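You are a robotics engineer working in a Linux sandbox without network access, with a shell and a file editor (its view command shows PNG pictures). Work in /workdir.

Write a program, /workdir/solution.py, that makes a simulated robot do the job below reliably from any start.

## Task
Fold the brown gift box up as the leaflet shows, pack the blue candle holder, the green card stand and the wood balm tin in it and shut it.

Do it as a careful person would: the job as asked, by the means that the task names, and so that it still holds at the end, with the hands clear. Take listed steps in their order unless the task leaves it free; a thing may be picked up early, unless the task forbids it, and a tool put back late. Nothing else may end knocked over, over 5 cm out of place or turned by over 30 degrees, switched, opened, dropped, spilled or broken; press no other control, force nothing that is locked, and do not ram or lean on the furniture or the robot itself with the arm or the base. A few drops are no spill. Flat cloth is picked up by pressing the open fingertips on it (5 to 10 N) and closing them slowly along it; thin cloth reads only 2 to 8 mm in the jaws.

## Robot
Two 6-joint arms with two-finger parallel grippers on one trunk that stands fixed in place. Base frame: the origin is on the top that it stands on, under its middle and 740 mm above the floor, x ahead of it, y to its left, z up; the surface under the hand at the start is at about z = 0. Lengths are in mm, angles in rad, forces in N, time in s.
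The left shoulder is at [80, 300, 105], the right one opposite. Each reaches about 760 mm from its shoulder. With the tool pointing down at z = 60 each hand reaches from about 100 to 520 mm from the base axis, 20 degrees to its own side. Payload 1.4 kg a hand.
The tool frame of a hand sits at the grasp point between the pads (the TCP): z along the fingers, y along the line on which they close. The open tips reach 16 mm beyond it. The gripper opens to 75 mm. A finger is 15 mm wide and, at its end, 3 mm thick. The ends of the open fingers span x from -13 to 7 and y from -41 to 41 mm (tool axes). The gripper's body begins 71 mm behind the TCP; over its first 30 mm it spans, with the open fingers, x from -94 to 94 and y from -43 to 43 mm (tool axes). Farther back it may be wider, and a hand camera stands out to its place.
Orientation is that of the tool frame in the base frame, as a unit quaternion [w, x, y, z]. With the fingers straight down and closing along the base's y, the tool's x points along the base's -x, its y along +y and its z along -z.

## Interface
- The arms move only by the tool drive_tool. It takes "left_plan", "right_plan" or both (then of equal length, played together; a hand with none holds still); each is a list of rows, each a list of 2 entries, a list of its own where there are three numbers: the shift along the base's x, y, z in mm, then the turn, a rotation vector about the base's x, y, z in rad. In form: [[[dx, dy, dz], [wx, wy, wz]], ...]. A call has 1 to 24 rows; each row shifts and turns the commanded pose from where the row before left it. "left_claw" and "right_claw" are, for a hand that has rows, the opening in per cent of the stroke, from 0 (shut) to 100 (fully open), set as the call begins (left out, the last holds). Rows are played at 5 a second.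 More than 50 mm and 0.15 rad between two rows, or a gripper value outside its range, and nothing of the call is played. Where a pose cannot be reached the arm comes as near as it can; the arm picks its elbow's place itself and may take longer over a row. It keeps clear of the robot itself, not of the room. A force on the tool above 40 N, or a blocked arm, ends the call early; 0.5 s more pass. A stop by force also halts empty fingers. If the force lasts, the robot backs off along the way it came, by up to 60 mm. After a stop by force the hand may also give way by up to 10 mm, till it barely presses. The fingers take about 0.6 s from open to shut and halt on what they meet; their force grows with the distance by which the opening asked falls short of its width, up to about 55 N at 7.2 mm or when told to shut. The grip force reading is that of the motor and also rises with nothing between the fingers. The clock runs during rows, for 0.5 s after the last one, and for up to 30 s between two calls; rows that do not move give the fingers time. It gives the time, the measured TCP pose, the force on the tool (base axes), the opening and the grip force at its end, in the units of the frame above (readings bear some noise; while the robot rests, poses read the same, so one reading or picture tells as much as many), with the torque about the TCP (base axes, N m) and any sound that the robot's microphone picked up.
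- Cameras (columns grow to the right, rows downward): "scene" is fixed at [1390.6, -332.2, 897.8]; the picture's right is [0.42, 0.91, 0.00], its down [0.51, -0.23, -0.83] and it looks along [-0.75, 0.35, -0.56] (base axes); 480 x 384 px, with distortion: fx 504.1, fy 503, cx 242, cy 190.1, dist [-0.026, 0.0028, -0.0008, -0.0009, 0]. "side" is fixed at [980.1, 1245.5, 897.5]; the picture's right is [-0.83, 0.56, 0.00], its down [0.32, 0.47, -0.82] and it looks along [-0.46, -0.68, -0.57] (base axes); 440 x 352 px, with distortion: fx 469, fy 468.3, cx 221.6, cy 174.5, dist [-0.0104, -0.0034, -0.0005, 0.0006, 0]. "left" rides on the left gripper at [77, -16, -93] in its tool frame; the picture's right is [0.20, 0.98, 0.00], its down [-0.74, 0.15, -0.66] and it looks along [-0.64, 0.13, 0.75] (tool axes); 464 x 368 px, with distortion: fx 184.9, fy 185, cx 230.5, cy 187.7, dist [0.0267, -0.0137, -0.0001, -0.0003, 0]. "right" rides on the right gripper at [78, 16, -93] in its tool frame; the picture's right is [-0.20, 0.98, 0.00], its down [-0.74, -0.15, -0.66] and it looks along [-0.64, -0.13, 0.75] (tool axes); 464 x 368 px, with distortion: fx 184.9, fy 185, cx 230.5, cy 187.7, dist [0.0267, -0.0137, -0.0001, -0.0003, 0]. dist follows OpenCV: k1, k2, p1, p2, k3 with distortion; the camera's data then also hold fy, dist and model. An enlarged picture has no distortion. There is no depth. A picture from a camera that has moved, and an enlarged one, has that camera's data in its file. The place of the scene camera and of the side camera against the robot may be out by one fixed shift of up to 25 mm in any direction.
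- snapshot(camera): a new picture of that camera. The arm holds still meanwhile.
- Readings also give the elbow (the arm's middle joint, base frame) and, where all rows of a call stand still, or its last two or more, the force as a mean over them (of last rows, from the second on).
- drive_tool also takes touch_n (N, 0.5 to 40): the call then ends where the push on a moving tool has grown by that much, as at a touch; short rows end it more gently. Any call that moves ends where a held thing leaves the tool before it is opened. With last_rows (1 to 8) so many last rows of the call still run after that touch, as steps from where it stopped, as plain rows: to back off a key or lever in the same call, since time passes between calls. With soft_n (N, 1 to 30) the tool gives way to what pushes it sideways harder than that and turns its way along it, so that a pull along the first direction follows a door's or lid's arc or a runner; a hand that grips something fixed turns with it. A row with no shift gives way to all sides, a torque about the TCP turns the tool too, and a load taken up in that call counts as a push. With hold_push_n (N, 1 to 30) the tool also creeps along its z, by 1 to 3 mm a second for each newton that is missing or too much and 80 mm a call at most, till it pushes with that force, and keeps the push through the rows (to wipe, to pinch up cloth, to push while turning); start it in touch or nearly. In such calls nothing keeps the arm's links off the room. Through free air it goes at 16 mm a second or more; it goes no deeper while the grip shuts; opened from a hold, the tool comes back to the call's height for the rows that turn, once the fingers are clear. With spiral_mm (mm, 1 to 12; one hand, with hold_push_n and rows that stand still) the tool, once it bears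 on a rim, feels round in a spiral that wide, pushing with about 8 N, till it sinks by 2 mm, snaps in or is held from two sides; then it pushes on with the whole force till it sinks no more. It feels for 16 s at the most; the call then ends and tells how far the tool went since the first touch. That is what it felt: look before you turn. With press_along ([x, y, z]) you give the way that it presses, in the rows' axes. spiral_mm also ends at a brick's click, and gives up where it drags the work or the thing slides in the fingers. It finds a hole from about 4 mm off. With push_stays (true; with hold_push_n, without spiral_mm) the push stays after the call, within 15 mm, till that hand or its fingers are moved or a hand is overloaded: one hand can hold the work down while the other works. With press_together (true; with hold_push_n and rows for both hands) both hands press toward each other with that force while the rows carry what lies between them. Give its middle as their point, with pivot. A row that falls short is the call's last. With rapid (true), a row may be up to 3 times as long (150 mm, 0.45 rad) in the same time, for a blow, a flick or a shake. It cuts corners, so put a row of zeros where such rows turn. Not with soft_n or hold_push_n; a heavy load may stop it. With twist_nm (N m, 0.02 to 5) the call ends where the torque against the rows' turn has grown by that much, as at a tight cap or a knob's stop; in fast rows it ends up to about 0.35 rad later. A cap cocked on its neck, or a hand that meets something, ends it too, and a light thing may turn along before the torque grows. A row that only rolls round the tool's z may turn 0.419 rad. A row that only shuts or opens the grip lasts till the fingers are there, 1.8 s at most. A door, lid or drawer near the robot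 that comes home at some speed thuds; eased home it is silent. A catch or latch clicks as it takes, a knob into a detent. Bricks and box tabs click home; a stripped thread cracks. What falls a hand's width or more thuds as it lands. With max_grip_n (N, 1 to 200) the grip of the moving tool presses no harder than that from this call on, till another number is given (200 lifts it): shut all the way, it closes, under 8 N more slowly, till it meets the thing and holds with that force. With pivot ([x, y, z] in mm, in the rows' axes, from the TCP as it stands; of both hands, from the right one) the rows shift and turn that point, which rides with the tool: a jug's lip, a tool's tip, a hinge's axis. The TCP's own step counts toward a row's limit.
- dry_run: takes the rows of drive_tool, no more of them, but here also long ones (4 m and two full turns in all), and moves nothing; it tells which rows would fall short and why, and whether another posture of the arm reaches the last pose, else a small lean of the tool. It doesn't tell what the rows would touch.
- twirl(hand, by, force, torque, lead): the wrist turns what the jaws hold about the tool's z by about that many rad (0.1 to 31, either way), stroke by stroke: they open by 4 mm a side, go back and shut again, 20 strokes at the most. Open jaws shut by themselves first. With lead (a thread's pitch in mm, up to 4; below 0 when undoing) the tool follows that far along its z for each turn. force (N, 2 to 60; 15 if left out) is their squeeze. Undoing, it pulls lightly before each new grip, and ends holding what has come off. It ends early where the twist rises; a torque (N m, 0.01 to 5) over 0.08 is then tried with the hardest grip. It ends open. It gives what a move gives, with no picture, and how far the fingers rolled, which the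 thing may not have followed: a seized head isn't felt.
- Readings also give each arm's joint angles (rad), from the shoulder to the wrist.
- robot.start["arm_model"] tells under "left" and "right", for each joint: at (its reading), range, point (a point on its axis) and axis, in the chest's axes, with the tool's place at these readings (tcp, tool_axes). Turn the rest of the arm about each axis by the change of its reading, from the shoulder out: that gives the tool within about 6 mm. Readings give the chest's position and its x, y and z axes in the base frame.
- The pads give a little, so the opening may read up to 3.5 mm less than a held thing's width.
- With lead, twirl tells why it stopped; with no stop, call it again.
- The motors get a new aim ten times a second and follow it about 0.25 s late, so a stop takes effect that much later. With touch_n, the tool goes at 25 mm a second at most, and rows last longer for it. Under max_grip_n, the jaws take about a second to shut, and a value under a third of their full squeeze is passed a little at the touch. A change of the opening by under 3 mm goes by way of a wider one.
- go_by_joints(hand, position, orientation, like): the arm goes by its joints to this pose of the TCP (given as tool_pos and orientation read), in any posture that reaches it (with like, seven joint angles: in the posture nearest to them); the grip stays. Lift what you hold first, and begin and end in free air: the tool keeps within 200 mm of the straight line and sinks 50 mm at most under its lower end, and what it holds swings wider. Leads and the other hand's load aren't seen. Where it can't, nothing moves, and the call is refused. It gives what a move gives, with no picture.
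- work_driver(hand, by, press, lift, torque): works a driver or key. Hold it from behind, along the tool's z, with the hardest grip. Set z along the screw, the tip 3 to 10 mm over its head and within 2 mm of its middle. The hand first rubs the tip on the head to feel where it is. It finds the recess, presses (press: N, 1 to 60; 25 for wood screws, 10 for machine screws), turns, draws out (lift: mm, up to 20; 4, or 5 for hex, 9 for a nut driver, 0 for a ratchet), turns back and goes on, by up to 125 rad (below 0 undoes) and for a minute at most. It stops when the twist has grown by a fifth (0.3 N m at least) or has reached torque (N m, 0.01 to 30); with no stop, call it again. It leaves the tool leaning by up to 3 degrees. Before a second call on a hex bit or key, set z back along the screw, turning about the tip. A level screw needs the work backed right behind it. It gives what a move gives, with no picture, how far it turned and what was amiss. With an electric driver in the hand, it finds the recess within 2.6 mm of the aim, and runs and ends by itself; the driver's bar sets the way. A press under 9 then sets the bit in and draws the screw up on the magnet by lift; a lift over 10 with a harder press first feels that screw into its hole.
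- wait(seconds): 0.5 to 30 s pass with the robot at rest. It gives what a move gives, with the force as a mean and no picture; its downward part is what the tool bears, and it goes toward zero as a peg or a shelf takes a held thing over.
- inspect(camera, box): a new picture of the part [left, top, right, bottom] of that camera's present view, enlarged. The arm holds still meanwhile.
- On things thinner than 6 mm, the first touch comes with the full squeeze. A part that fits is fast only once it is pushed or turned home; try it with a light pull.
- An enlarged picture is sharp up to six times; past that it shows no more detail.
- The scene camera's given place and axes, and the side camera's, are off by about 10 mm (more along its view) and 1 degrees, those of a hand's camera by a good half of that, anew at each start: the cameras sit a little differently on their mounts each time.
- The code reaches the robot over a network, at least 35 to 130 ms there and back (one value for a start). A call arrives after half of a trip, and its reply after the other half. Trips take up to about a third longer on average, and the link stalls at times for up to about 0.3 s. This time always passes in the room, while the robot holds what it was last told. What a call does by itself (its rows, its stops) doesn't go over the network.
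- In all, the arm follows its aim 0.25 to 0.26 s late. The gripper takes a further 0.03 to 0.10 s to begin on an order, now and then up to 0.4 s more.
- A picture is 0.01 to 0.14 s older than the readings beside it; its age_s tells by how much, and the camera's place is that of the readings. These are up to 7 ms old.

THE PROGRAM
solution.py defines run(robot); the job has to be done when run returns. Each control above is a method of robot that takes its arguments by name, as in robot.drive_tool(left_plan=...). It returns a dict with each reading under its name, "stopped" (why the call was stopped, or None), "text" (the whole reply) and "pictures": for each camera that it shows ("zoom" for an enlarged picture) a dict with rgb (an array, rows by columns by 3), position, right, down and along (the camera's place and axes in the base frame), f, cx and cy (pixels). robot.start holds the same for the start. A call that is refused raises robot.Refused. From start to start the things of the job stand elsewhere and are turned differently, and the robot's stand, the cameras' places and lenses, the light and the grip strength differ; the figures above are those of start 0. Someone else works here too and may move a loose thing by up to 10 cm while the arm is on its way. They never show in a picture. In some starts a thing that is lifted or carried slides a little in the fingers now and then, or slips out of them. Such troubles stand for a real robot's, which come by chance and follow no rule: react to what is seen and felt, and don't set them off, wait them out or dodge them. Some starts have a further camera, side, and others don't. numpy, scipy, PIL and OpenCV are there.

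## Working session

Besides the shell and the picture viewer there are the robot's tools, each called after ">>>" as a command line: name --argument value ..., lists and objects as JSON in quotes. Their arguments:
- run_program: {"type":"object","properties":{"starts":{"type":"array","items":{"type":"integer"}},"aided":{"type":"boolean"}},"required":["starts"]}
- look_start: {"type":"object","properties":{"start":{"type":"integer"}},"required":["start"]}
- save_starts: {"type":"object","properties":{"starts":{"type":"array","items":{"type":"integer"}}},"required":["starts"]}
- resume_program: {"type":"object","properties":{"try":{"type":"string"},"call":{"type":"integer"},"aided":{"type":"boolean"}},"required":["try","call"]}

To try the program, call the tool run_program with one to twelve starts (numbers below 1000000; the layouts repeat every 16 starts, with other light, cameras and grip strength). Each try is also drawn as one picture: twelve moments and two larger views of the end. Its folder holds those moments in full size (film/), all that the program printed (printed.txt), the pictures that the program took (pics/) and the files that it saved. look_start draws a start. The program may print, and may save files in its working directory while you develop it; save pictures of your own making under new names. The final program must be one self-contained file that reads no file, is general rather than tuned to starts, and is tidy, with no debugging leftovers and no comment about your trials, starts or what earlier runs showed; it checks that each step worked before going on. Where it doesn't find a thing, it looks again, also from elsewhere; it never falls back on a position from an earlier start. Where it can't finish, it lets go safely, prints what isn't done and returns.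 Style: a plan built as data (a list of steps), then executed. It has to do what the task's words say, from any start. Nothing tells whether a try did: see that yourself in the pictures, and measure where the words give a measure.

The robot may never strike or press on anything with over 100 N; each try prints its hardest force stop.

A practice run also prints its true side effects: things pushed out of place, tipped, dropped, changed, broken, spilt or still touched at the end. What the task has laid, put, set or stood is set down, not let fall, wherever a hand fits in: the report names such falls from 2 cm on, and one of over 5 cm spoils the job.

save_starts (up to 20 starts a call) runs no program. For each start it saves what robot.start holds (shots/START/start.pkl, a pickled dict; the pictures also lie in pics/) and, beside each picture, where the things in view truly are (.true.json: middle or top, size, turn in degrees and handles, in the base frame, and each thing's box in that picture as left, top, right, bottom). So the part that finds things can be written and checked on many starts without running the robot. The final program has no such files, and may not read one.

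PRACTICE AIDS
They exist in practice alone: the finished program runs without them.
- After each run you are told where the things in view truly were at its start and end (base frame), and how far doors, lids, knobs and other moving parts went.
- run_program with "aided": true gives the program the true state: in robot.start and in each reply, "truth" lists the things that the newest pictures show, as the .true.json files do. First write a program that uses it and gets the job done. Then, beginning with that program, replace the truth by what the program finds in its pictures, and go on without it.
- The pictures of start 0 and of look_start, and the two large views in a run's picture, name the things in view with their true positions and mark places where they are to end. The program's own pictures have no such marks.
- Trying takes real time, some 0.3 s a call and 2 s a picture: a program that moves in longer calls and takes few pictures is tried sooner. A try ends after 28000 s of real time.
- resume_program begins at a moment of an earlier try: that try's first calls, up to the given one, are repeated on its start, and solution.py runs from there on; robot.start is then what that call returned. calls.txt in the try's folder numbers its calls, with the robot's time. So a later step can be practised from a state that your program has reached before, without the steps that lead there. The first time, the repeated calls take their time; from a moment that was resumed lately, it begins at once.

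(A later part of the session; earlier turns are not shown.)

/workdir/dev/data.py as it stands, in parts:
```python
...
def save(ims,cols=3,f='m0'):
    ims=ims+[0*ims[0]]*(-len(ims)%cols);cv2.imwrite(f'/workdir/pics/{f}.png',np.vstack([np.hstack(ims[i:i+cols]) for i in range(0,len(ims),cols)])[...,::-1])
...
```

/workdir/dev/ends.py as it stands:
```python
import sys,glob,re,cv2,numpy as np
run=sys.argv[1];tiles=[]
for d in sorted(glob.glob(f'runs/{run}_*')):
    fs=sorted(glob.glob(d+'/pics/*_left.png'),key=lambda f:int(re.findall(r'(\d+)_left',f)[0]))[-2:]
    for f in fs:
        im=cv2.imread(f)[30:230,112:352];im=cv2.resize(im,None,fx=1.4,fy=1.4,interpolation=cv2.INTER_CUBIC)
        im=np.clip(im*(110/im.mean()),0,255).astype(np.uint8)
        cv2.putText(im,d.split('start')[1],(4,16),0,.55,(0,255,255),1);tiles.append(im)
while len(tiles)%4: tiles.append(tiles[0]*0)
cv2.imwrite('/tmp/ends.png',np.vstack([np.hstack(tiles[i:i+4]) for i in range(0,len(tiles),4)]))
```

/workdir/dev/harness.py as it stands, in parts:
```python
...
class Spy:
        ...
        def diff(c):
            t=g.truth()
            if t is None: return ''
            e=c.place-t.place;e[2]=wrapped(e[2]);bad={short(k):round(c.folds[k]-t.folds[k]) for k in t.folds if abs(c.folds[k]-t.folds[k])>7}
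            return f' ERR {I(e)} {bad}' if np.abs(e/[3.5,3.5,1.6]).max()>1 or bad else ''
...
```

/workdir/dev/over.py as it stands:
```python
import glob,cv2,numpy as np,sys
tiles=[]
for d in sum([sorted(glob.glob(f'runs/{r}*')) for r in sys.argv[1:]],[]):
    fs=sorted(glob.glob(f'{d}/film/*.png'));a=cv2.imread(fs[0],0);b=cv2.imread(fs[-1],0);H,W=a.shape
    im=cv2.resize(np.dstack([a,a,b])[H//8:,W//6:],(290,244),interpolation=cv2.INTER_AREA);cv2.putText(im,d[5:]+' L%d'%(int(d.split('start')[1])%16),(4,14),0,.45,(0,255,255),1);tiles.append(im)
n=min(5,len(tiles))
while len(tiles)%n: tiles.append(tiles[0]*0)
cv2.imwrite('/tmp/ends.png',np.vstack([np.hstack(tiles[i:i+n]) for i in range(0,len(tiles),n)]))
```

>>> run_program --starts '[308,309,310,312,316,318,321,323,329,330]'

```text
start 308: the program ran to its end; ended at 1360 s after 883 calls; force stops 1, the hardest at 40 N; side effects: none; picture: runs/089_start308/film.png
truly, at the start (base frame, mm): brown gift box middle [364.0, 279.0, 2.0], turned 102.0 degrees; blue candle holder middle [362.0, -19.0, 14.0], turned -93.0 degrees; brown gift box inside top [362.0, 279.0, 3.0], turned 102.0 degrees; green card stand middle [277.0, -14.0, 14.0], turned -93.0 degrees; wood balm tin middle [192.0, -10.0, 14.0], turned -93.0 degrees; folded green t-shirt middle [455.0, -245.0, 31.0], turned 91.0 degrees; folded green t-shirt middle [445.0, -249.0, 10.0], turned 89.0 degrees; brown gift box front wall middle [468.0, 301.0, 2.0], turned to -0.0 degrees (shut 90.0, open 0.0); brown gift box wall top middle [495.0, 306.0, 2.0], turned to -0.0 degrees (shut 90.0, open 0.0); brown gift box right side middle [341.0, 388.0, 2.0], turned to 0.0 degrees (shut 90.0, open 0.0); brown gift box right front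 ear middle [446.0, 410.0, 2.0], turned to -0.0 degrees (shut 90.0, open 0.0); brown gift box inner wall middle [522.0, 312.0, 2.0], turned to -0.0 degrees (shut 90.0, open 0.0); brown gift box left side middle [386.0, 170.0, 2.0], turned to 0.0 degrees (shut 90.0, open 0.0); brown gift box left front ear middle [491.0, 192.0, 2.0], turned to -0.0 degrees (shut 90.0, open 0.0); brown gift box back wall middle [260.0, 258.0, 2.0], turned to -0.0 degrees (shut 90.0, open 0.0); blue t-shirt middle [208.0, -283.0, 31.0], its own corners (two of the hem, then the upper outer ends) [[285.0, -276.0, 1.0], [213.0, -286.0, 1.0], [157.0, -182.0, 1.0], [262.0, -358.0, 1.0]], the middle of its top edge [123.0, -259.0, 5.0], 20% lying open
truly, at the end (base frame, mm): brown gift box middle [306.0, 210.0, 2.0], turned -82.0 degrees; blue candle holder middle [285.0, 172.0, 13.0], turned -54.0 degrees; brown gift box inside top [307.0, 211.0, 3.0], turned -82.0 degrees; green card stand middle [307.0, 244.0, 13.0], turned 8.0 degrees; wood balm tin middle [354.0, 181.0, 13.0], turned -24.0 degrees; blue t-shirt middle [208.0, -283.0, 31.0], its own corners (two of the hem, then the upper outer ends) [[285.0, -276.0, 1.0], [213.0, -286.0, 1.0], [157.0, -182.0, 1.0], [262.0, -358.0, 1.0]], the middle of its top edge [123.0, -259.0, 5.0], 20% lying open; folded green t-shirt middle [455.0, -245.0, 31.0], turned 91.0 degrees; folded green t-shirt middle [445.0, -249.0, 10.0], turned 89.0 degrees; brown gift box left back ear middle [375.0, 280.0, 26.0], turned to 89.6 degrees (shut 90.0, open 0.0); brown gift box left lid wing middle [297.0, 293.0, 30.0], turned to 87.8 degrees (shut 90.0, open 0.0); brown gift box left side middle [294.0, 296.0, 26.0], turned to 89.3 degrees (shut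 90.0, open 0.0); brown gift box back wall middle [387.0, 222.0, 26.0], turned to 89.9 degrees (shut 90.0, open 0.0); box leaflet middle [155.0, 639.0, 133.0], turned 77.0 degrees; brown gift box lid middle [311.0, 211.0, 49.0], turned to 91.2 degrees (shut 90.0, open 0.0); grey order tray middle [277.0, -14.0, 6.0], turned -93.0 degrees; brown gift box left front ear middle [220.0, 257.0, 26.0], turned to 89.6 degrees (shut 90.0, open 0.0)
truly, parts that move: brown gift box front wall turns from 90 (shut) to 0 (open) degrees: -0 at the start, -4.2 to 90.6 on the way, 89.4 at the end; brown gift box wall top turns from 90 (shut) to 0 (open) degrees: -0 at the start, -0.2 to 98.7 on the way, 89.5 at the end; brown gift box right side turns from 90 (shut) to 0 (open) degrees: 0 at the start, 0 to 149.9 on the way, 89.3 at the end; brown gift box right front ear turns from 90 (shut) to 0 (open) degrees: -0 at the start, -27.9 to 157.1 on the way, 89.6 at the end; brown gift box inner wall turns from 90 (shut) to 0 (open) degrees: -0 at the start, -0.1 to 105.5 on the way, 89.7 at the end; brown gift box left side turns from 90 (shut) to 0 (open) degrees: 0 at the start, 0 to 149.1 on the way, 89.3 at the end; brown gift box left front ear turns from 90 (shut) to 0 (open) degrees: -0 at the start, -26.2 to 163.1 on the way, 89.6 at the end; brown gift box back wall turns from 90 (shut) to 0 (open) degrees: -0 at the start, -1.4 to 90.5 on the way, 89.9 at the end
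crease the first side: stopped in row 3 (left hand): the force on the tool passed its limit at 40 N (the readings are from after the stop); the commanded pose is now the measured one
The box is packed and shut.

start 309: the program ran to its end; ended at 1412 s after 873 calls; force stops 1, the hardest at 40 N; side effects: none; picture: runs/089_start309/film.png
truly, at the start (base frame, mm): brown gift box middle [338.0, 247.0, 2.0], turned 113.0 degrees; blue candle holder middle [324.0, -17.0, 14.0], turned 84.0 degrees; brown gift box inside top [336.0, 246.0, 3.0], turned 113.0 degrees; green card stand middle [409.0, -26.0, 14.0], turned 84.0 degrees; wood balm tin middle [494.0, -34.0, 14.0], turned 84.0 degrees; folded green t-shirt middle [455.0, -245.0, 31.0], turned 91.0 degrees; brown gift box front wall middle [436.0, 288.0, 2.0], turned to -0.0 degrees (shut 90.0, open 0.0); folded green t-shirt middle [445.0, -249.0, 10.0], turned 89.0 degrees; brown gift box wall top middle [462.0, 299.0, 2.0], turned to -0.0 degrees (shut 90.0, open 0.0); brown gift box inner wall middle [487.0, 309.0, 2.0], turned to 0.0 degrees (shut 90.0, open 0.0); brown gift box right front ear middle [394.0, 391.0, 2.0], turned to -0.0 degrees (shut 90.0, open 0.0); brown gift box right side middle [295.0, 349.0, 2.0], turned to 0.0 degrees (shut 90.0, open 0.0); brown gift box left front ear middle [480.0, 186.0, 2.0], turned to -0.0 degrees (shut 90.0, open 0.0); brown gift box left side middle [381.0, 144.0, 2.0], turned to 0.0 degrees (shut 90.0, open 0.0); blue t-shirt middle [208.0, -283.0, 31.0], its own corners (two of the hem, then the upper outer ends) [[285.0, -276.0, 1.0], [213.0, -286.0, 1.0], [157.0, -182.0, 1.0], [262.0, -358.0, 1.0]], the middle of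 its top edge [123.0, -259.0, 5.0], 20% lying open; brown gift box back wall middle [240.0, 205.0, 2.0], turned to -0.0 degrees (shut 90.0, open 0.0)
truly, at the end (base frame, mm): brown gift box middle [316.0, 216.0, 2.0], turned -84.0 degrees; blue candle holder middle [293.0, 179.0, 13.0], turned 121.0 degrees; brown gift box inside top [318.0, 216.0, 3.0], turned -84.0 degrees; green card stand middle [315.0, 250.0, 13.0], turned -173.0 degrees; wood balm tin middle [359.0, 186.0, 13.0], turned 135.0 degrees; folded green t-shirt middle [455.0, -245.0, 31.0], turned 91.0 degrees; blue t-shirt middle [208.0, -283.0, 31.0], its own corners (two of the hem, then the upper outer ends) [[285.0, -276.0, 1.0], [213.0, -286.0, 1.0], [157.0, -182.0, 1.0], [262.0, -358.0, 1.0]], the middle of its top edge [123.0, -259.0, 5.0], 20% lying open; folded green t-shirt middle [445.0, -249.0, 10.0], turned 89.0 degrees; brown gift box left back ear middle [387.0, 284.0, 26.0], turned to 90.0 degrees (shut 90.0, open 0.0); brown gift box left lid wing middle [308.0, 299.0, 31.0], turned to 87.7 degrees (shut 90.0, open 0.0); brown gift box left side middle [307.0, 303.0, 26.0], turned to 89.2 degrees (shut 90.0, open 0.0); brown gift box back wall middle [397.0, 225.0, 26.0], turned to 90.5 degrees (shut 90.0, open 0.0); brown gift box lid middle [321.0, 217.0, 50.0], turned to 89.7 degrees (shut 90.0, open 0.0); box leaflet middle [162.0, 637.0, 133.0], turned 83.0 degrees; grey order tray middle [409.0, -26.0, 6.0], turned 84.0 degrees; brown gift box left front ear middle [232.0, 265.0, 26.0], turned to 89.6 degrees (shut 90.0, open 0.0)
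truly, parts that move: brown gift box front wall turns from 90 (shut) to 0 (open) degrees: -0 at the start, -3.4 to 90.6 on the way, 89.4 at the end; brown gift box wall top turns from 90 (shut) to 0 (open) degrees: -0 at the start, -0.2 to 98.1 on the way, 88.9 at the end; brown gift box inner wall turns from 90 (shut) to 0 (open) degrees: 0 at the start, -0.2 to 106.5 on the way, 90.2 at the end; brown gift box right front ear turns from 90 (shut) to 0 (open) degrees: -0 at the start, -28.6 to 158.1 on the way, 89.6 at the end; brown gift box right side turns from 90 (shut) to 0 (open) degrees: 0 at the start, 0 to 150 on the way, 89.2 at the end; brown gift box left front ear turns from 90 (shut) to 0 (open) degrees: -0 at the start, -26.3 to 164.5 on the way, 89.6 at the end; brown gift box left side turns from 90 (shut) to 0 (open) degrees: 0 at the start, 0 to 149.1 on the way, 89.2 at the end; brown gift box back wall turns from 90 (shut) to 0 (open) degrees: -0 at the start, -1.3 to 90.5 on the way, 90.5 at the end
crease the second side: stopped in row 4 (left hand): the force on the tool passed its limit at 40 N (the readings are from after the stop); the commanded pose is now the measured one
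The box is packed and shut.

start 310: the program ran to its end; ended at 1463 s after 925 calls; force stops 0; side effects: none; picture: runs/089_start310/film.png
truly, at the start (base frame, mm): brown gift box middle [295.0, 245.0, 2.0], turned 108.0 degrees; blue candle holder middle [310.0, -42.0, 14.0], turned 92.0 degrees; brown gift box inside top [294.0, 245.0, 3.0], turned 108.0 degrees; green card stand middle [395.0, -38.0, 14.0], turned 92.0 degrees; wood balm tin middle [480.0, -35.0, 14.0], turned 92.0 degrees; brown gift box front wall middle [397.0, 278.0, 2.0], turned to 0.0 degrees (shut 90.0, open 0.0); brown gift box wall top middle [423.0, 286.0, 2.0], turned to -0.0 degrees (shut 90.0, open 0.0); brown gift box inner wall middle [449.0, 294.0, 2.0], turned to -0.0 degrees (shut 90.0, open 0.0); folded green t-shirt middle [455.0, -245.0, 31.0], turned 91.0 degrees; folded green t-shirt middle [445.0, -249.0, 10.0], turned 89.0 degrees; brown gift box right front ear middle [364.0, 384.0, 2.0], turned to 0.0 degrees (shut 90.0, open 0.0); brown gift box left front ear middle [431.0, 172.0, 2.0], turned to 0.0 degrees (shut 90.0, open 0.0); brown gift box right side middle [262.0, 351.0, 2.0], turned to 0.0 degrees (shut 90.0, open 0.0); brown gift box left side middle [329.0, 139.0, 2.0], turned to 0.0 degrees (shut 90.0, open 0.0); blue t-shirt middle [208.0, -283.0, 31.0], its own corners (two of the hem, then the upper outer ends) [[285.0, -276.0, 1.0], [213.0, -286.0, 1.0], [157.0, -182.0, 1.0], [262.0, -358.0, 1.0]], the middle of its top edge [123.0, -259.0, 5.0], 20% lying open; brown gift box back wall middle [194.0, 213.0, 2.0], turned to 0.0 degrees (shut 90.0, open 0.0)
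truly, at the end (base frame, mm): brown gift box middle [330.0, 215.0, 2.0], turned -83.0 degrees; blue candle holder middle [305.0, 181.0, 13.0], turned 126.0 degrees; brown gift box inside top [332.0, 215.0, 3.0], turned -83.0 degrees; green card stand middle [326.0, 254.0, 13.0], turned -175.0 degrees; wood balm tin middle [370.0, 187.0, 13.0], turned 146.0 degrees; blue t-shirt middle [208.0, -283.0, 31.0], its own corners (two of the hem, then the upper outer ends) [[285.0, -276.0, 1.0], [213.0, -286.0, 1.0], [157.0, -182.0, 1.0], [262.0, -358.0, 1.0]], the middle of its top edge [123.0, -259.0, 5.0], 20% lying open; folded green t-shirt middle [455.0, -245.0, 31.0], turned 91.0 degrees; folded green t-shirt middle [445.0, -249.0, 10.0], turned 89.0 degrees; brown gift box left back ear middle [401.0, 282.0, 26.0], turned to 89.8 degrees (shut 90.0, open 0.0); brown gift box left lid wing middle [323.0, 297.0, 30.0], turned to 87.8 degrees (shut 90.0, open 0.0); brown gift box left side middle [320.0, 301.0, 26.0], turned to 89.2 degrees (shut 90.0, open 0.0); brown gift box back wall middle [411.0, 224.0, 26.0], turned to 90.3 degrees (shut 90.0, open 0.0); brown gift box lid middle [335.0, 215.0, 49.0], turned to 90.6 degrees (shut 90.0, open 0.0); grey order tray middle [395.0, -39.0, 6.0], turned 92.0 degrees; brown gift box left front ear middle [246.0, 263.0, 26.0], turned to 89.6 degrees (shut 90.0, open 0.0); box leaflet middle [145.0, 617.0, 133.0], turned 101.0 degrees
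truly, parts that move: brown gift box front wall turns from 90 (shut) to 0 (open) degrees: 0 at the start, -3.6 to 90.6 on the way, 89.4 at the end; brown gift box wall top turns from 90 (shut) to 0 (open) degrees: -0 at the start, -0.2 to 98.3 on the way, 89.5 at the end; brown gift box inner wall turns from 90 (shut) to 0 (open) degrees: -0 at the start, -0.1 to 110.2 on the way, 89.7 at the end; brown gift box right front ear turns from 90 (shut) to 0 (open) degrees: 0 at the start, -27 to 157.7 on the way, 89.6 at the end; brown gift box left front ear turns from 90 (shut) to 0 (open) degrees: 0 at the start, -27.7 to 163 on the way, 89.6 at the end; brown gift box right side turns from 90 (shut) to 0 (open) degrees: 0 at the start, 0 to 149.2 on the way, 89.2 at the end; brown gift box left side turns from 90 (shut) to 0 (open) degrees: 0 at the start, 0 to 149.6 on the way, 89.2 at the end; brown gift box back wall turns from 90 (shut) to 0 (open) degrees: 0 at the start, -1.3 to 90.5 on the way, 90.3 at the end
pack the green card stand: the left hand missed the green card stand
The box is packed and shut.

start 312: the program ran to its end; ended at 1431 s after 865 calls; force stops 0; side effects: none; picture: runs/089_start312/film.png
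truly, at the start (base frame, mm): brown gift box middle [462.0, 274.0, 2.0], turned 111.0 degrees; blue candle holder middle [200.0, 2.0, 14.0], turned 77.0 degrees; brown gift box inside top [461.0, 273.0, 3.0], turned 111.0 degrees; green card stand middle [283.0, -18.0, 14.0], turned 77.0 degrees; wood balm tin middle [366.0, -38.0, 14.0], turned 77.0 degrees; folded green t-shirt middle [455.0, -245.0, 31.0], turned 91.0 degrees; folded green t-shirt middle [445.0, -249.0, 10.0], turned 89.0 degrees; brown gift box back wall middle [363.0, 236.0, 2.0], turned to -0.0 degrees (shut 90.0, open 0.0); brown gift box right side middle [422.0, 378.0, 2.0], turned to 0.0 degrees (shut 90.0, open 0.0); brown gift box right back ear middle [324.0, 340.0, 2.0], turned to 0.0 degrees (shut 90.0, open 0.0); brown gift box front wall middle [561.0, 312.0, 2.0], turned to -0.0 degrees (shut 90.0, open 0.0); brown gift box lid middle [269.0, 199.0, 2.0], turned to 0.0 degrees (shut 90.0, open 0.0); brown gift box left side middle [502.0, 170.0, 2.0], turned to 0.0 degrees (shut 90.0, open 0.0); brown gift box left back ear middle [403.0, 132.0, 2.0], turned to 0.0 degrees (shut 90.0, open 0.0); brown gift box right lid wing middle [229.0, 292.0, 2.0], turned to 0.0 degrees (shut 90.0, open 0.0); brown gift box right front ear middle [522.0, 416.0, 2.0], turned to -0.0 degrees (shut 90.0, open 0.0)
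truly, at the end (base frame, mm): brown gift box middle [323.0, 213.0, 2.0], turned -82.0 degrees; blue candle holder middle [306.0, 174.0, 13.0], turned 128.0 degrees; brown gift box inside top [325.0, 214.0, 3.0], turned -82.0 degrees; green card stand middle [316.0, 244.0, 13.0], turned -171.0 degrees; wood balm tin middle [371.0, 185.0, 13.0], turned 133.0 degrees; blue t-shirt middle [208.0, -283.0, 31.0], its own corners (two of the hem, then the upper outer ends) [[285.0, -276.0, 1.0], [213.0, -286.0, 1.0], [157.0, -182.0, 1.0], [262.0, -358.0, 1.0]], the middle of its top edge [123.0, -259.0, 5.0], 20% lying open; folded green t-shirt middle [455.0, -245.0, 31.0], turned 91.0 degrees; folded green t-shirt middle [445.0, -249.0, 10.0], turned 89.0 degrees; brown gift box left back ear middle [392.0, 283.0, 26.0], turned to 90.0 degrees (shut 90.0, open 0.0); brown gift box left lid wing middle [313.0, 296.0, 30.0], turned to 87.7 degrees (shut 90.0, open 0.0); brown gift box left side middle [311.0, 299.0, 26.0], turned to 89.2 degrees (shut 90.0, open 0.0); brown gift box back wall middle [404.0, 225.0, 26.0], turned to 90.3 degrees (shut 90.0, open 0.0); brown gift box lid middle [328.0, 214.0, 49.0], turned to 90.5 degrees (shut 90.0, open 0.0); box leaflet middle [161.0, 628.0, 133.0], turned 83.0 degrees; grey order tray middle [283.0, -21.0, 6.0], turned 77.0 degrees; brown gift box left front ear middle [238.0, 260.0, 26.0], turned to 89.6 degrees (shut 90.0, open 0.0)
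truly, parts that move: brown gift box back wall turns from 90 (shut) to 0 (open) degrees: -0 at the start, -1.4 to 90.5 on the way, 90.3 at the end; brown gift box right side turns from 90 (shut) to 0 (open) degrees: 0 at the start, 0 to 149.6 on the way, 89.2 at the end; brown gift box right back ear turns from 90 (shut) to 0 (open) degrees: 0 at the start, -27.8 to 172 on the way, 89.9 at the end; brown gift box front wall turns from 90 (shut) to 0 (open) degrees: -0 at the start, -2.1 to 90.6 on the way, 89.4 at the end; brown gift box lid turns from 90 (shut) to 0 (open) degrees: 0 at the start, -1.3 to 90.5 on the way, 90.5 at the end; brown gift box left side turns from 90 (shut) to 0 (open) degrees: 0 at the start, 0 to 149.3 on the way, 89.2 at the end; brown gift box left back ear turns from 90 (shut) to 0 (open) degrees: 0 at the start, -26.7 to 172 on the way, 90 at the end; brown gift box right lid wing turns from 90 (shut) to 0 (open) degrees: 0 at the start, 0 to 172 on the way, 94 at the end
The box is packed and shut.

start 316: the program ran to its end; ended at 1420 s after 920 calls; force stops 0; side effects: none; picture: runs/089_start316/film.png
truly, at the start (base frame, mm): brown gift box middle [295.0, 246.0, 2.0], turned 110.0 degrees; blue candle holder middle [317.0, -15.0, 14.0], turned 85.0 degrees; brown gift box inside top [293.0, 246.0, 3.0], turned 110.0 degrees; green card stand middle [401.0, -22.0, 14.0], turned 85.0 degrees; wood balm tin middle [486.0, -29.0, 14.0], turned 85.0 degrees; folded green t-shirt middle [455.0, -245.0, 31.0], turned 91.0 degrees; brown gift box front wall middle [394.0, 283.0, 2.0], turned to -0.0 degrees (shut 90.0, open 0.0); brown gift box wall top middle [421.0, 293.0, 2.0], turned to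 0.0 degrees (shut 90.0, open 0.0); folded green t-shirt middle [445.0, -249.0, 10.0], turned 89.0 degrees; brown gift box inner wall middle [446.0, 303.0, 2.0], turned to 0.0 degrees (shut 90.0, open 0.0); brown gift box right front ear middle [357.0, 388.0, 2.0], turned to -0.0 degrees (shut 90.0, open 0.0); brown gift box left front ear middle [434.0, 180.0, 2.0], turned to -0.0 degrees (shut 90.0, open 0.0); brown gift box right side middle [256.0, 351.0, 2.0], turned to -0.0 degrees (shut 90.0, open 0.0); brown gift box left side middle [333.0, 142.0, 2.0], turned to -0.0 degrees (shut 90.0, open 0.0); blue t-shirt middle [208.0, -283.0, 31.0], its own corners (two of the hem, then the upper outer ends) [[285.0, -276.0, 1.0], [213.0, -286.0, 1.0], [157.0, -182.0, 1.0], [262.0, -358.0, 1.0]], the middle of its top edge [123.0, -259.0, 5.0], 20% lying open; brown gift box back wall middle [195.0, 209.0, 2.0], turned to -0.0 degrees (shut 90.0, open 0.0)
truly, at the end (base frame, mm): brown gift box middle [327.0, 219.0, 2.0], turned -83.0 degrees; blue candle holder middle [303.0, 180.0, 13.0], turned 129.0 degrees; green card stand middle [323.0, 253.0, 13.0], turned -172.0 degrees; wood balm tin middle [374.0, 190.0, 13.0], turned 137.0 degrees; blue t-shirt middle [208.0, -283.0, 31.0], its own corners (two of the hem, then the upper outer ends) [[285.0, -276.0, 1.0], [213.0, -286.0, 1.0], [157.0, -182.0, 1.0], [262.0, -358.0, 1.0]], the middle of its top edge [123.0, -259.0, 5.0], 20% lying open; folded green t-shirt middle [455.0, -245.0, 31.0], turned 91.0 degrees; folded green t-shirt middle [445.0, -249.0, 10.0], turned 89.0 degrees; brown gift box left back ear middle [397.0, 288.0, 26.0], turned to 89.7 degrees (shut 90.0, open 0.0); brown gift box left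 lid wing middle [318.0, 302.0, 31.0], turned to 87.7 degrees (shut 90.0, open 0.0); brown gift box left side middle [316.0, 305.0, 26.0], turned to 89.2 degrees (shut 90.0, open 0.0); brown gift box back wall middle [408.0, 230.0, 26.0], turned to 89.7 degrees (shut 90.0, open 0.0); brown gift box lid middle [332.0, 220.0, 50.0], turned to 90.6 degrees (shut 90.0, open 0.0); brown gift box left front ear middle [242.0, 266.0, 26.0], turned to 89.6 degrees (shut 90.0, open 0.0); box leaflet middle [153.0, 632.0, 133.0], turned 69.0 degrees; grey order tray middle [401.0, -22.0, 6.0], turned 85.0 degrees; brown gift box right back ear middle [412.0, 170.0, 26.0], turned to 89.7 degrees (shut 90.0, open 0.0)
truly, parts that move: brown gift box front wall turns from 90 (shut) to 0 (open) degrees: -0 at the start, -2.5 to 90.6 on the way, 89.4 at the end; brown gift box wall top turns from 90 (shut) to 0 (open) degrees: 0 at the start, -0.2 to 98.6 on the way, 89.1 at the end; brown gift box inner wall turns from 90 (shut) to 0 (open) degrees: 0 at the start, -0.1 to 107.2 on the way, 90.1 at the end; brown gift box right front ear turns from 90 (shut) to 0 (open) degrees: -0 at the start, -26.8 to 156.7 on the way, 89.6 at the end; brown gift box left front ear turns from 90 (shut) to 0 (open) degrees: -0 at the start, -27 to 163.4 on the way, 89.6 at the end; brown gift box right side turns from 90 (shut) to 0 (open) degrees: -0 at the start, -0 to 149.2 on the way, 89.2 at the end; brown gift box left side turns from 90 (shut) to 0 (open) degrees: -0 at the start, -0 to 149.5 on the way, 89.2 at the end; brown gift box back wall turns from 90 (shut) to 0 (open) degrees: -0 at the start, -1.3 to 90.5 on the way, 89.7 at the end
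pack the wood balm tin: the left hand missed the wood balm tin
The box is packed and shut.

start 318: the program ran to its end; ended at 1358 s after 866 calls; force stops 0; side effects: none; picture: runs/089_start318/film.png
truly, at the start (base frame, mm): brown gift box middle [356.0, 238.0, 2.0], turned 83.0 degrees; blue candle holder middle [323.0, -16.0, 14.0], turned 85.0 degrees; brown gift box inside top [354.0, 239.0, 3.0], turned 83.0 degrees; green card stand middle [408.0, -23.0, 14.0], turned 85.0 degrees; wood balm tin middle [493.0, -29.0, 14.0], turned 85.0 degrees; folded green t-shirt middle [455.0, -245.0, 31.0], turned 91.0 degrees; folded green t-shirt middle [445.0, -249.0, 10.0], turned 89.0 degrees; brown gift box right side middle [370.0, 349.0, 2.0], turned to 0.0 degrees (shut 90.0, open 0.0); brown gift box right front ear middle [476.0, 335.0, 2.0], turned to -0.0 degrees (shut 90.0, open 0.0); brown gift box front wall middle [462.0, 225.0, 2.0], turned to -0.0 degrees (shut 90.0, open 0.0); brown gift box wall top middle [489.0, 222.0, 2.0], turned to -0.0 degrees (shut 90.0, open 0.0); brown gift box inner wall middle [517.0, 218.0, 2.0], turned to 0.0 degrees (shut 90.0, open 0.0); brown gift box right back ear middle [265.0, 361.0, 2.0], turned to 0.0 degrees (shut 90.0, open 0.0); brown gift box back wall middle [251.0, 251.0, 2.0], turned to -0.0 degrees (shut 90.0, open 0.0); blue t-shirt middle [208.0, -283.0, 31.0], its own corners (two of the hem, then the upper outer ends) [[285.0, -276.0, 1.0], [213.0, -286.0, 1.0], [157.0, -182.0, 1.0], [262.0, -358.0, 1.0]], the middle of its top edge [123.0, -259.0, 5.0], 20% lying open; brown gift box left side middle [343.0, 128.0, 2.0], turned to 0.0 degrees (shut 90.0, open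 0.0)
truly, at the end (base frame, mm): brown gift box middle [319.0, 218.0, 2.0], turned -82.0 degrees; blue candle holder middle [299.0, 179.0, 13.0], turned 123.0 degrees; brown gift box inside top [321.0, 218.0, 3.0], turned -82.0 degrees; green card stand middle [313.0, 251.0, 13.0], turned -174.0 degrees; wood balm tin middle [363.0, 188.0, 13.0], turned 124.0 degrees; blue t-shirt middle [208.0, -283.0, 31.0], its own corners (two of the hem, then the upper outer ends) [[285.0, -276.0, 1.0], [213.0, -286.0, 1.0], [157.0, -182.0, 1.0], [262.0, -358.0, 1.0]], the middle of its top edge [123.0, -259.0, 5.0], 20% lying open; folded green t-shirt middle [455.0, -245.0, 31.0], turned 91.0 degrees; folded green t-shirt middle [445.0, -249.0, 10.0], turned 89.0 degrees; brown gift box left back ear middle [389.0, 287.0, 26.0], turned to 90.0 degrees (shut 90.0, open 0.0); brown gift box left lid wing middle [310.0, 300.0, 31.0], turned to 87.7 degrees (shut 90.0, open 0.0); brown gift box left side middle [307.0, 304.0, 26.0], turned to 89.2 degrees (shut 90.0, open 0.0); brown gift box back wall middle [400.0, 229.0, 26.0], turned to 90.4 degrees (shut 90.0, open 0.0); brown gift box lid middle [324.0, 218.0, 50.0], turned to 90.3 degrees (shut 90.0, open 0.0); brown gift box left front ear middle [234.0, 264.0, 26.0], turned to 89.6 degrees (shut 90.0, open 0.0); box leaflet middle [135.0, 623.0, 133.0], turned 83.0 degrees; grey order tray middle [409.0, -21.0, 6.0], turned 86.0 degrees
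truly, parts that move: brown gift box right side turns from 90 (shut) to 0 (open) degrees: 0 at the start, 0 to 149.6 on the way, 89.2 at the end; brown gift box right front ear turns from 90 (shut) to 0 (open) degrees: -0 at the start, -27.8 to 159 on the way, 89.6 at the end; brown gift box front wall turns from 90 (shut) to 0 (open) degrees: -0 at the start, -2.3 to 90.6 on the way, 89.4 at the end; brown gift box wall top turns from 90 (shut) to 0 (open) degrees: -0 at the start, -0.2 to 98.2 on the way, 88.8 at the end; brown gift box inner wall turns from 90 (shut) to 0 (open) degrees: 0 at the start, -0.1 to 108.5 on the way, 90.3 at the end; brown gift box right back ear turns from 90 (shut) to 0 (open) degrees: 0 at the start, -27.9 to 172 on the way, 89.9 at the end; brown gift box back wall turns from 90 (shut) to 0 (open) degrees: -0 at the start, -1.4 to 90.5 on the way, 90.4 at the end; brown gift box left side turns from 90 (shut) to 0 (open) degrees: 0 at the start, 0 to 148.1 on the way, 89.2 at the end
The box is packed and shut.

start 321: the program ran to its end; ended at 1410 s after 879 calls; force stops 0; side effects: none; picture: runs/089_start321/film.png
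truly, at the start (base frame, mm): brown gift box middle [344.0, 231.0, 2.0], turned 86.0 degrees; blue candle holder middle [379.0, -5.0, 14.0], turned -91.0 degrees; brown gift box inside top [342.0, 231.0, 3.0], turned 86.0 degrees; green card stand middle [294.0, -4.0, 14.0], turned -91.0 degrees; wood balm tin middle [209.0, -3.0, 14.0], turned -91.0 degrees; folded green t-shirt middle [455.0, -245.0, 31.0], turned 91.0 degrees; folded green t-shirt middle [445.0, -249.0, 10.0], turned 89.0 degrees; brown gift box right side middle [350.0, 342.0, 2.0], turned to 0.0 degrees (shut 90.0, open 0.0); brown gift box right front ear middle [458.0, 335.0, 2.0], turned to -0.0 degrees (shut 90.0, open 0.0); brown gift box front wall middle [450.0, 225.0, 2.0], turned to -0.0 degrees (shut 90.0, open 0.0); brown gift box wall top middle [477.0, 223.0, 2.0], turned to -0.0 degrees (shut 90.0, open 0.0); brown gift box inner wall middle [505.0, 221.0, 2.0], turned to 0.0 degrees (shut 90.0, open 0.0); brown gift box right back ear middle [245.0, 348.0, 2.0], turned to 0.0 degrees (shut 90.0, open 0.0); brown gift box back wall middle [238.0, 238.0, 2.0], turned to -0.0 degrees (shut 90.0, open 0.0); blue t-shirt middle [208.0, -283.0, 31.0], its own corners (two of the hem, then the upper outer ends) [[285.0, -276.0, 1.0], [213.0, -286.0, 1.0], [157.0, -182.0, 1.0], [262.0, -358.0, 1.0]], the middle of its top edge [123.0, -259.0, 5.0], 20% lying open; brown gift box left side middle [337.0, 120.0, 2.0], turned to 0.0 degrees (shut 90.0, open 0.0)
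truly, at the end (base frame, mm): brown gift box middle [311.0, 217.0, 2.0], turned -81.0 degrees; blue candle holder middle [291.0, 178.0, 13.0], turned -52.0 degrees; green card stand middle [310.0, 254.0, 13.0], turned 8.0 degrees; blue t-shirt middle [208.0, -283.0, 31.0], its own corners (two of the hem, then the upper outer ends) [[285.0, -276.0, 1.0], [213.0, -286.0, 1.0], [157.0, -182.0, 1.0], [262.0, -358.0, 1.0]], the middle of its top edge [123.0, -259.0, 5.0], 20% lying open; folded green t-shirt middle [455.0, -245.0, 31.0], turned 91.0 degrees; folded green t-shirt middle [445.0, -249.0, 10.0], turned 89.0 degrees; brown gift box left back ear middle [380.0, 287.0, 26.0], turned to 89.7 degrees (shut 90.0, open 0.0); brown gift box left lid wing middle [301.0, 299.0, 31.0], turned to 87.7 degrees (shut 90.0, open 0.0); brown gift box left side middle [298.0, 303.0, 26.0], turned to 89.2 degrees (shut 90.0, open 0.0); brown gift box back wall middle [392.0, 229.0, 26.0], turned to 89.7 degrees (shut 90.0, open 0.0); box leaflet middle [145.0, 607.0, 133.0], turned 85.0 degrees; brown gift box lid middle [316.0, 218.0, 50.0], turned to 90.8 degrees (shut 90.0, open 0.0); brown gift box left front ear middle [225.0, 263.0, 26.0], turned to 89.6 degrees (shut 90.0, open 0.0); grey order tray middle [294.0, -4.0, 6.0], turned -91.0 degrees; brown gift box right back ear middle [397.0, 170.0, 26.0], turned to 89.7 degrees (shut 90.0, open 0.0); brown gift box wall top middle [233.0, 206.0, 51.0], turned to 88.8 degrees (shut 90.0, open 0.0)
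truly, parts that move: brown gift box right side turns from 90 (shut) to 0 (open) degrees: 0 at the start, 0 to 149.2 on the way, 89.2 at the end; brown gift box right front ear turns from 90 (shut) to 0 (open) degrees: -0 at the start, -27 to 157.6 on the way, 89.6 at the end; brown gift box front wall turns from 90 (shut) to 0 (open) degrees: -0 at the start, -3.1 to 90.6 on the way, 89.4 at the end; brown gift box wall top turns from 90 (shut) to 0 (open) degrees: -0 at the start, -0.2 to 98.4 on the way, 88.8 at the end; brown gift box inner wall turns from 90 (shut) to 0 (open) degrees: 0 at the start, -0.1 to 108.7 on the way, 90.4 at the end; brown gift box right back ear turns from 90 (shut) to 0 (open) degrees: 0 at the start, -27.1 to 172 on the way, 89.7 at the end; brown gift box back wall turns from 90 (shut) to 0 (open) degrees: -0 at the start, -1.3 to 90.5 on the way, 89.7 at the end; brown gift box left side turns from 90 (shut) to 0 (open) degrees: 0 at the start, 0 to 149.3 on the way, 89.2 at the end
The box is packed and shut.

start 323: the program ran to its end; ended at 1384 s after 867 calls; force stops 0; side effects: none; picture: runs/089_start323/film.png
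truly, at the start (base frame, mm): brown gift box middle [282.0, 260.0, 2.0], turned 96.0 degrees; blue candle holder middle [315.0, -10.0, 14.0], turned 86.0 degrees; brown gift box inside top [280.0, 260.0, 3.0], turned 96.0 degrees; green card stand middle [399.0, -16.0, 14.0], turned 86.0 degrees; wood balm tin middle [484.0, -22.0, 14.0], turned 86.0 degrees; folded green t-shirt middle [455.0, -245.0, 31.0], turned 91.0 degrees; brown gift box front wall middle [388.0, 270.0, 2.0], turned to -0.0 degrees (shut 90.0, open 0.0); brown gift box wall top middle [416.0, 273.0, 2.0], turned to 0.0 degrees (shut 90.0, open 0.0); folded green t-shirt middle [445.0, -249.0, 10.0], turned 89.0 degrees; brown gift box inner wall middle [443.0, 276.0, 2.0], turned to 0.0 degrees (shut 90.0, open 0.0); brown gift box right front ear middle [378.0, 381.0, 2.0], turned to 0.0 degrees (shut 90.0, open 0.0); brown gift box left front ear middle [400.0, 160.0, 2.0], turned to 0.0 degrees (shut 90.0, open 0.0); brown gift box right side middle [271.0, 371.0, 2.0], turned to -0.0 degrees (shut 90.0, open 0.0); blue t-shirt middle [208.0, -283.0, 31.0], its own corners (two of the hem, then the upper outer ends) [[285.0, -276.0, 1.0], [213.0, -286.0, 1.0], [157.0, -182.0, 1.0], [262.0, -358.0, 1.0]], the middle of its top edge [123.0, -259.0, 5.0], 20% lying open; brown gift box left side middle [293.0, 149.0, 2.0], turned to 0.0 degrees (shut 90.0, open 0.0); brown gift box back wall middle [176.0, 249.0, 2.0], turned to 0.1 degrees (shut 90.0, open 0.0)
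truly, at the end (base frame, mm): brown gift box middle [331.0, 218.0, 2.0], turned -84.0 degrees; blue candle holder middle [308.0, 179.0, 13.0], turned 125.0 degrees; brown gift box inside top [333.0, 218.0, 3.0], turned -84.0 degrees; green card stand middle [326.0, 252.0, 13.0], turned -173.0 degrees; wood balm tin middle [370.0, 185.0, 13.0], turned 124.0 degrees; folded green t-shirt middle [455.0, -245.0, 31.0], turned 91.0 degrees; blue t-shirt middle [208.0, -283.0, 31.0], its own corners (two of the hem, then the upper outer ends) [[285.0, -276.0, 1.0], [213.0, -286.0, 1.0], [157.0, -182.0, 1.0], [262.0, -358.0, 1.0]], the middle of its top edge [123.0, -259.0, 5.0], 20% lying open; folded green t-shirt middle [445.0, -249.0, 10.0], turned 89.0 degrees; brown gift box left back ear middle [402.0, 285.0, 26.0], turned to 90.1 degrees (shut 90.0, open 0.0); brown gift box left lid wing middle [325.0, 301.0, 30.0], turned to 87.8 degrees (shut 90.0, open 0.0); brown gift box left side middle [322.0, 305.0, 26.0], turned to 89.3 degrees (shut 90.0, open 0.0); box leaflet middle [196.0, 630.0, 133.0], turned 79.0 degrees; brown gift box back wall middle [412.0, 227.0, 26.0], turned to 89.6 degrees (shut 90.0, open 0.0); brown gift box lid middle [336.0, 219.0, 49.0], turned to 91.3 degrees (shut 90.0, open 0.0); brown gift box left front ear middle [247.0, 267.0, 26.0], turned to 89.6 degrees (shut 90.0, open 0.0); grey order tray middle [399.0, -16.0, 6.0], turned 86.0 degrees
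truly, parts that move: brown gift box front wall turns from 90 (shut) to 0 (open) degrees: -0 at the start, -1.8 to 90.6 on the way, 89.4 at the end; brown gift box wall top turns from 90 (shut) to 0 (open) degrees: 0 at the start, -0.2 to 97.5 on the way, 88.9 at the end; brown gift box inner wall turns from 90 (shut) to 0 (open) degrees: 0 at the start, -0.1 to 105.2 on the way, 90.3 at the end; brown gift box right front ear turns from 90 (shut) to 0 (open) degrees: 0 at the start, -27.5 to 159 on the way, 89.6 at the end; brown gift box left front ear turns from 90 (shut) to 0 (open) degrees: 0 at the start, -26.7 to 164.3 on the way, 89.6 at the end; brown gift box right side turns from 90 (shut) to 0 (open) degrees: -0 at the start, -0.1 to 149.4 on the way, 89.3 at the end; brown gift box left side turns from 90 (shut) to 0 (open) degrees: 0 at the start, 0 to 149.3 on the way, 89.3 at the end; brown gift box back wall turns from 90 (shut) to 0 (open) degrees: 0.1 at the start, -2.7 to 90.5 on the way, 89.6 at the end
The box is packed and shut.

start 329: the program ran to its end; ended at 1437 s after 904 calls; force stops 3, the hardest at 40 N; side effects: none; picture: runs/089_start329/film.png
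truly, at the start (base frame, mm): brown gift box middle [350.0, 282.0, 2.0], turned 101.0 degrees; blue candle holder middle [333.0, -25.0, 14.0], turned 96.0 degrees; brown gift box inside top [349.0, 282.0, 3.0], turned 101.0 degrees; green card stand middle [417.0, -16.0, 14.0], turned 96.0 degrees; wood balm tin middle [502.0, -8.0, 14.0], turned 96.0 degrees; folded green t-shirt middle [455.0, -245.0, 31.0], turned 91.0 degrees; brown gift box front wall middle [455.0, 302.0, 2.0], turned to -0.0 degrees (shut 90.0, open 0.0); folded green t-shirt middle [445.0, -249.0, 10.0], turned 89.0 degrees; brown gift box wall top middle [482.0, 307.0, 2.0], turned to -0.0 degrees (shut 90.0, open 0.0); brown gift box inner wall middle [509.0, 312.0, 2.0], turned to 0.0 degrees (shut 90.0, open 0.0); brown gift box right side middle [330.0, 391.0, 2.0], turned to 0.0 degrees (shut 90.0, open 0.0); brown gift box right front ear middle [435.0, 411.0, 2.0], turned to -0.0 degrees (shut 90.0, open 0.0); brown gift box left side middle [371.0, 173.0, 2.0], turned to 0.0 degrees (shut 90.0, open 0.0); brown gift box left front ear middle [476.0, 193.0, 2.0], turned to -0.0 degrees (shut 90.0, open 0.0); brown gift box back wall middle [246.0, 262.0, 2.0], turned to -0.0 degrees (shut 90.0, open 0.0); blue t-shirt middle [208.0, -283.0, 31.0], its own corners (two of the hem, then the upper outer ends) [[285.0, -276.0, 1.0], [213.0, -286.0, 1.0], [157.0, -182.0, 1.0], [262.0, -358.0, 1.0]], the middle of its top edge [123.0, -259.0, 5.0], 20% lying open
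truly, at the end (base frame, mm): brown gift box middle [328.0, 213.0, 2.0], turned -85.0 degrees; blue candle holder middle [302.0, 173.0, 13.0], turned 125.0 degrees; brown gift box inside top [330.0, 213.0, 3.0], turned -85.0 degrees; green card stand middle [324.0, 248.0, 13.0], turned -176.0 degrees; wood balm tin middle [370.0, 181.0, 13.0], turned 129.0 degrees; blue t-shirt middle [208.0, -283.0, 31.0], its own corners (two of the hem, then the upper outer ends) [[285.0, -276.0, 1.0], [213.0, -286.0, 1.0], [157.0, -182.0, 1.0], [262.0, -358.0, 1.0]], the middle of its top edge [123.0, -259.0, 5.0], 20% lying open; folded green t-shirt middle [455.0, -245.0, 31.0], turned 91.0 degrees; folded green t-shirt middle [445.0, -249.0, 10.0], turned 89.0 degrees; brown gift box left back ear middle [400.0, 279.0, 26.0], turned to 90.0 degrees (shut 90.0, open 0.0); brown gift box left lid wing middle [322.0, 295.0, 30.0], turned to 87.8 degrees (shut 90.0, open 0.0); brown gift box left side middle [320.0, 299.0, 26.0], turned to 89.3 degrees (shut 90.0, open 0.0); box leaflet middle [197.0, 630.0, 133.0], turned 97.0 degrees; brown gift box back wall middle [409.0, 221.0, 26.0], turned to 90.5 degrees (shut 90.0, open 0.0); brown gift box lid middle [332.0, 213.0, 49.0], turned to 90.6 degrees (shut 90.0, open 0.0); brown gift box left front ear middle [244.0, 263.0, 26.0], turned to 89.6 degrees (shut 90.0, open 0.0); grey order tray middle [417.0, -17.0, 6.0], turned 96.0 degrees
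truly, parts that move: brown gift box front wall turns from 90 (shut) to 0 (open) degrees: -0 at the start, -2.3 to 90.6 on the way, 89.4 at the end; brown gift box wall top turns from 90 (shut) to 0 (open) degrees: -0 at the start, -0.2 to 98.3 on the way, 89.6 at the end; brown gift box inner wall turns from 90 (shut) to 0 (open) degrees: 0 at the start, -0.1 to 109.6 on the way, 89.5 at the end; brown gift box right side turns from 90 (shut) to 0 (open) degrees: 0 at the start, 0 to 150.1 on the way, 89.3 at the end; brown gift box right front ear turns from 90 (shut) to 0 (open) degrees: -0 at the start, -28.2 to 158.5 on the way, 89.6 at the end; brown gift box left side turns from 90 (shut) to 0 (open) degrees: 0 at the start, 0 to 150.2 on the way, 89.3 at the end; brown gift box left front ear turns from 90 (shut) to 0 (open) degrees: -0 at the start, -28.2 to 163.6 on the way, 89.6 at the end; brown gift box back wall turns from 90 (shut) to 0 (open) degrees: -0 at the start, -1.3 to 90.5 on the way, 90.5 at the end
crease the first side: stopped in row 4 (left hand): the force on the tool passed its limit at 40 N (the readings are from after the stop); the commanded pose is now the measured one
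crease the second side: stopped in row 4 (left hand): the force on the tool passed its limit at 40 N (the readings are from after the stop); the commanded pose is now the measured one
crease the first wing: stopped in row 4 (left hand): the force on the tool passed its limit at 40 N (the readings are from after the stop); the commanded pose is now the measured one
The box is packed and shut.

start 330: the program ran to its end; ended at 1360 s after 847 calls; force stops 0; side effects: none; picture: runs/089_start330/film.png
truly, at the start (base frame, mm): brown gift box middle [354.0, 273.0, 2.0], turned 94.0 degrees; blue candle holder middle [254.0, -18.0, 14.0], turned 83.0 degrees; brown gift box inside top [352.0, 273.0, 3.0], turned 94.0 degrees; green card stand middle [338.0, -29.0, 14.0], turned 83.0 degrees; wood balm tin middle [422.0, -40.0, 14.0], turned 83.0 degrees; folded green t-shirt middle [455.0, -245.0, 31.0], turned 91.0 degrees; brown gift box front wall middle [460.0, 280.0, 2.0], turned to -0.0 degrees (shut 90.0, open 0.0); folded green t-shirt middle [445.0, -249.0, 10.0], turned 89.0 degrees; brown gift box wall top middle [488.0, 281.0, 2.0], turned to -0.0 degrees (shut 90.0, open 0.0); brown gift box right side middle [347.0, 384.0, 2.0], turned to 0.0 degrees (shut 90.0, open 0.0); brown gift box right front ear middle [454.0, 391.0, 2.0], turned to -0.0 degrees (shut 90.0, open 0.0); brown gift box inner wall middle [515.0, 283.0, 2.0], turned to 0.0 degrees (shut 90.0, open 0.0); brown gift box left side middle [361.0, 162.0, 2.0], turned to 0.0 degrees (shut 90.0, open 0.0); brown gift box left front ear middle [468.0, 169.0, 2.0], turned to -0.0 degrees (shut 90.0, open 0.0); brown gift box back wall middle [248.0, 266.0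, 2.0], turned to -0.0 degrees (shut 90.0, open 0.0); brown gift box right back ear middle [241.0, 377.0, 2.0], turned to 0.0 degrees (shut 90.0, open 0.0)
truly, at the end (base frame, mm): brown gift box middle [325.0, 224.0, 2.0], turned -86.0 degrees; blue candle holder middle [304.0, 188.0, 13.0], turned 124.0 degrees; brown gift box inside top [327.0, 224.0, 3.0], turned -86.0 degrees; wood balm tin middle [366.0, 191.0, 13.0], turned 132.0 degrees; folded green t-shirt middle [455.0, -245.0, 31.0], turned 91.0 degrees; blue t-shirt middle [208.0, -283.0, 31.0], its own corners (two of the hem, then the upper outer ends) [[285.0, -276.0, 1.0], [213.0, -286.0, 1.0], [157.0, -182.0, 1.0], [262.0, -358.0, 1.0]], the middle of its top edge [123.0, -259.0, 5.0], 20% lying open; folded green t-shirt middle [445.0, -249.0, 10.0], turned 89.0 degrees; brown gift box left back ear middle [398.0, 289.0, 26.0], turned to 90.0 degrees (shut 90.0, open 0.0); brown gift box left lid wing middle [320.0, 306.0, 30.0], turned to 87.7 degrees (shut 90.0, open 0.0); brown gift box left side middle [318.0, 310.0, 26.0], turned to 89.2 degrees (shut 90.0, open 0.0); brown gift box back wall middle [406.0, 230.0, 26.0], turned to 90.5 degrees (shut 90.0, open 0.0); brown gift box lid middle [329.0, 224.0, 49.0], turned to 90.4 degrees (shut 90.0, open 0.0); grey order tray middle [338.0, -29.0, 6.0], turned 83.0 degrees; brown gift box left front ear middle [242.0, 275.0, 26.0], turned to 89.6 degrees (shut 90.0, open 0.0); box leaflet middle [156.0, 630.0, 133.0], turned 108.0 degrees; brown gift box right back ear middle [407.0, 170.0, 26.0], turned to 90.0 degrees (shut 90.0, open 0.0)
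truly, parts that move: brown gift box front wall turns from 90 (shut) to 0 (open) degrees: -0 at the start, -3.4 to 90.6 on the way, 89.4 at the end; brown gift box wall top turns from 90 (shut) to 0 (open) degrees: -0 at the start, -0.2 to 98.4 on the way, 89 at the end; brown gift box right side turns from 90 (shut) to 0 (open) degrees: 0 at the start, 0 to 149.4 on the way, 89.2 at the end; brown gift box right front ear turns from 90 (shut) to 0 (open) degrees: -0 at the start, -27.4 to 158.4 on the way, 89.6 at the end; brown gift box inner wall turns from 90 (shut) to 0 (open) degrees: 0 at the start, -0.1 to 105.3 on the way, 90.2 at the end; brown gift box left side turns from 90 (shut) to 0 (open) degrees: 0 at the start, -0.1 to 149.4 on the way, 89.2 at the end; brown gift box left front ear turns from 90 (shut) to 0 (open) degrees: -0 at the start, -26.9 to 162.9 on the way, 89.6 at the end; brown gift box back wall turns from 90 (shut) to 0 (open) degrees: -0 at the start, -1.5 to 90.5 on the way, 90.5 at the end
The box is packed and shut.
```

```bash
cd /workdir && cmp solution.py sol_089.py && echo same && ls runs | grep '^089' && python3 dev/over.py 089 && cp /tmp/ends.png /tmp/over089.png && python3 dev/ends.py 089 && cp /tmp/ends.png /tmp/ends089.png && python3 - <<'E'
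import glob,os,numpy as np
from PIL import Image, ImageDraw
ims=[]
for d in sorted(glob.glob('/workdir/runs/089_*')):
    p=d+'/pics'
    R=sorted(int(os.path.basename(f).split('_')[0]) for f in glob.glob(p+'/*_right.png'))
    first=R[int(np.argmax(np.diff(R)))+1]
    L=sorted((int(os.path.basename(f).split('_')[0]),f) for f in glob.glob(p+'/*_left.png'))
    L=[f for n,f in L if n<first]
    im=Image.open(L[-2]).convert('RGB'); ImageDraw.Draw(im).text((5,5),os.path.basename(d)+' '+os.path.basename(L[-2]),fill=(255,255,0))
    ims.append(im)
w,h=ims[0].size
S=Image.new('RGB',(w*4,h*3))
for i,im in enumerate(ims): S.paste(im.resize((w,h)),((i%4)*w,(i//4)*h))
S.save('/tmp/packed089.png')
E
```

```text
same
089_start308
089_start309
089_start310
089_start312
089_start316
089_start318
089_start321
089_start323
089_start329
089_start330
```

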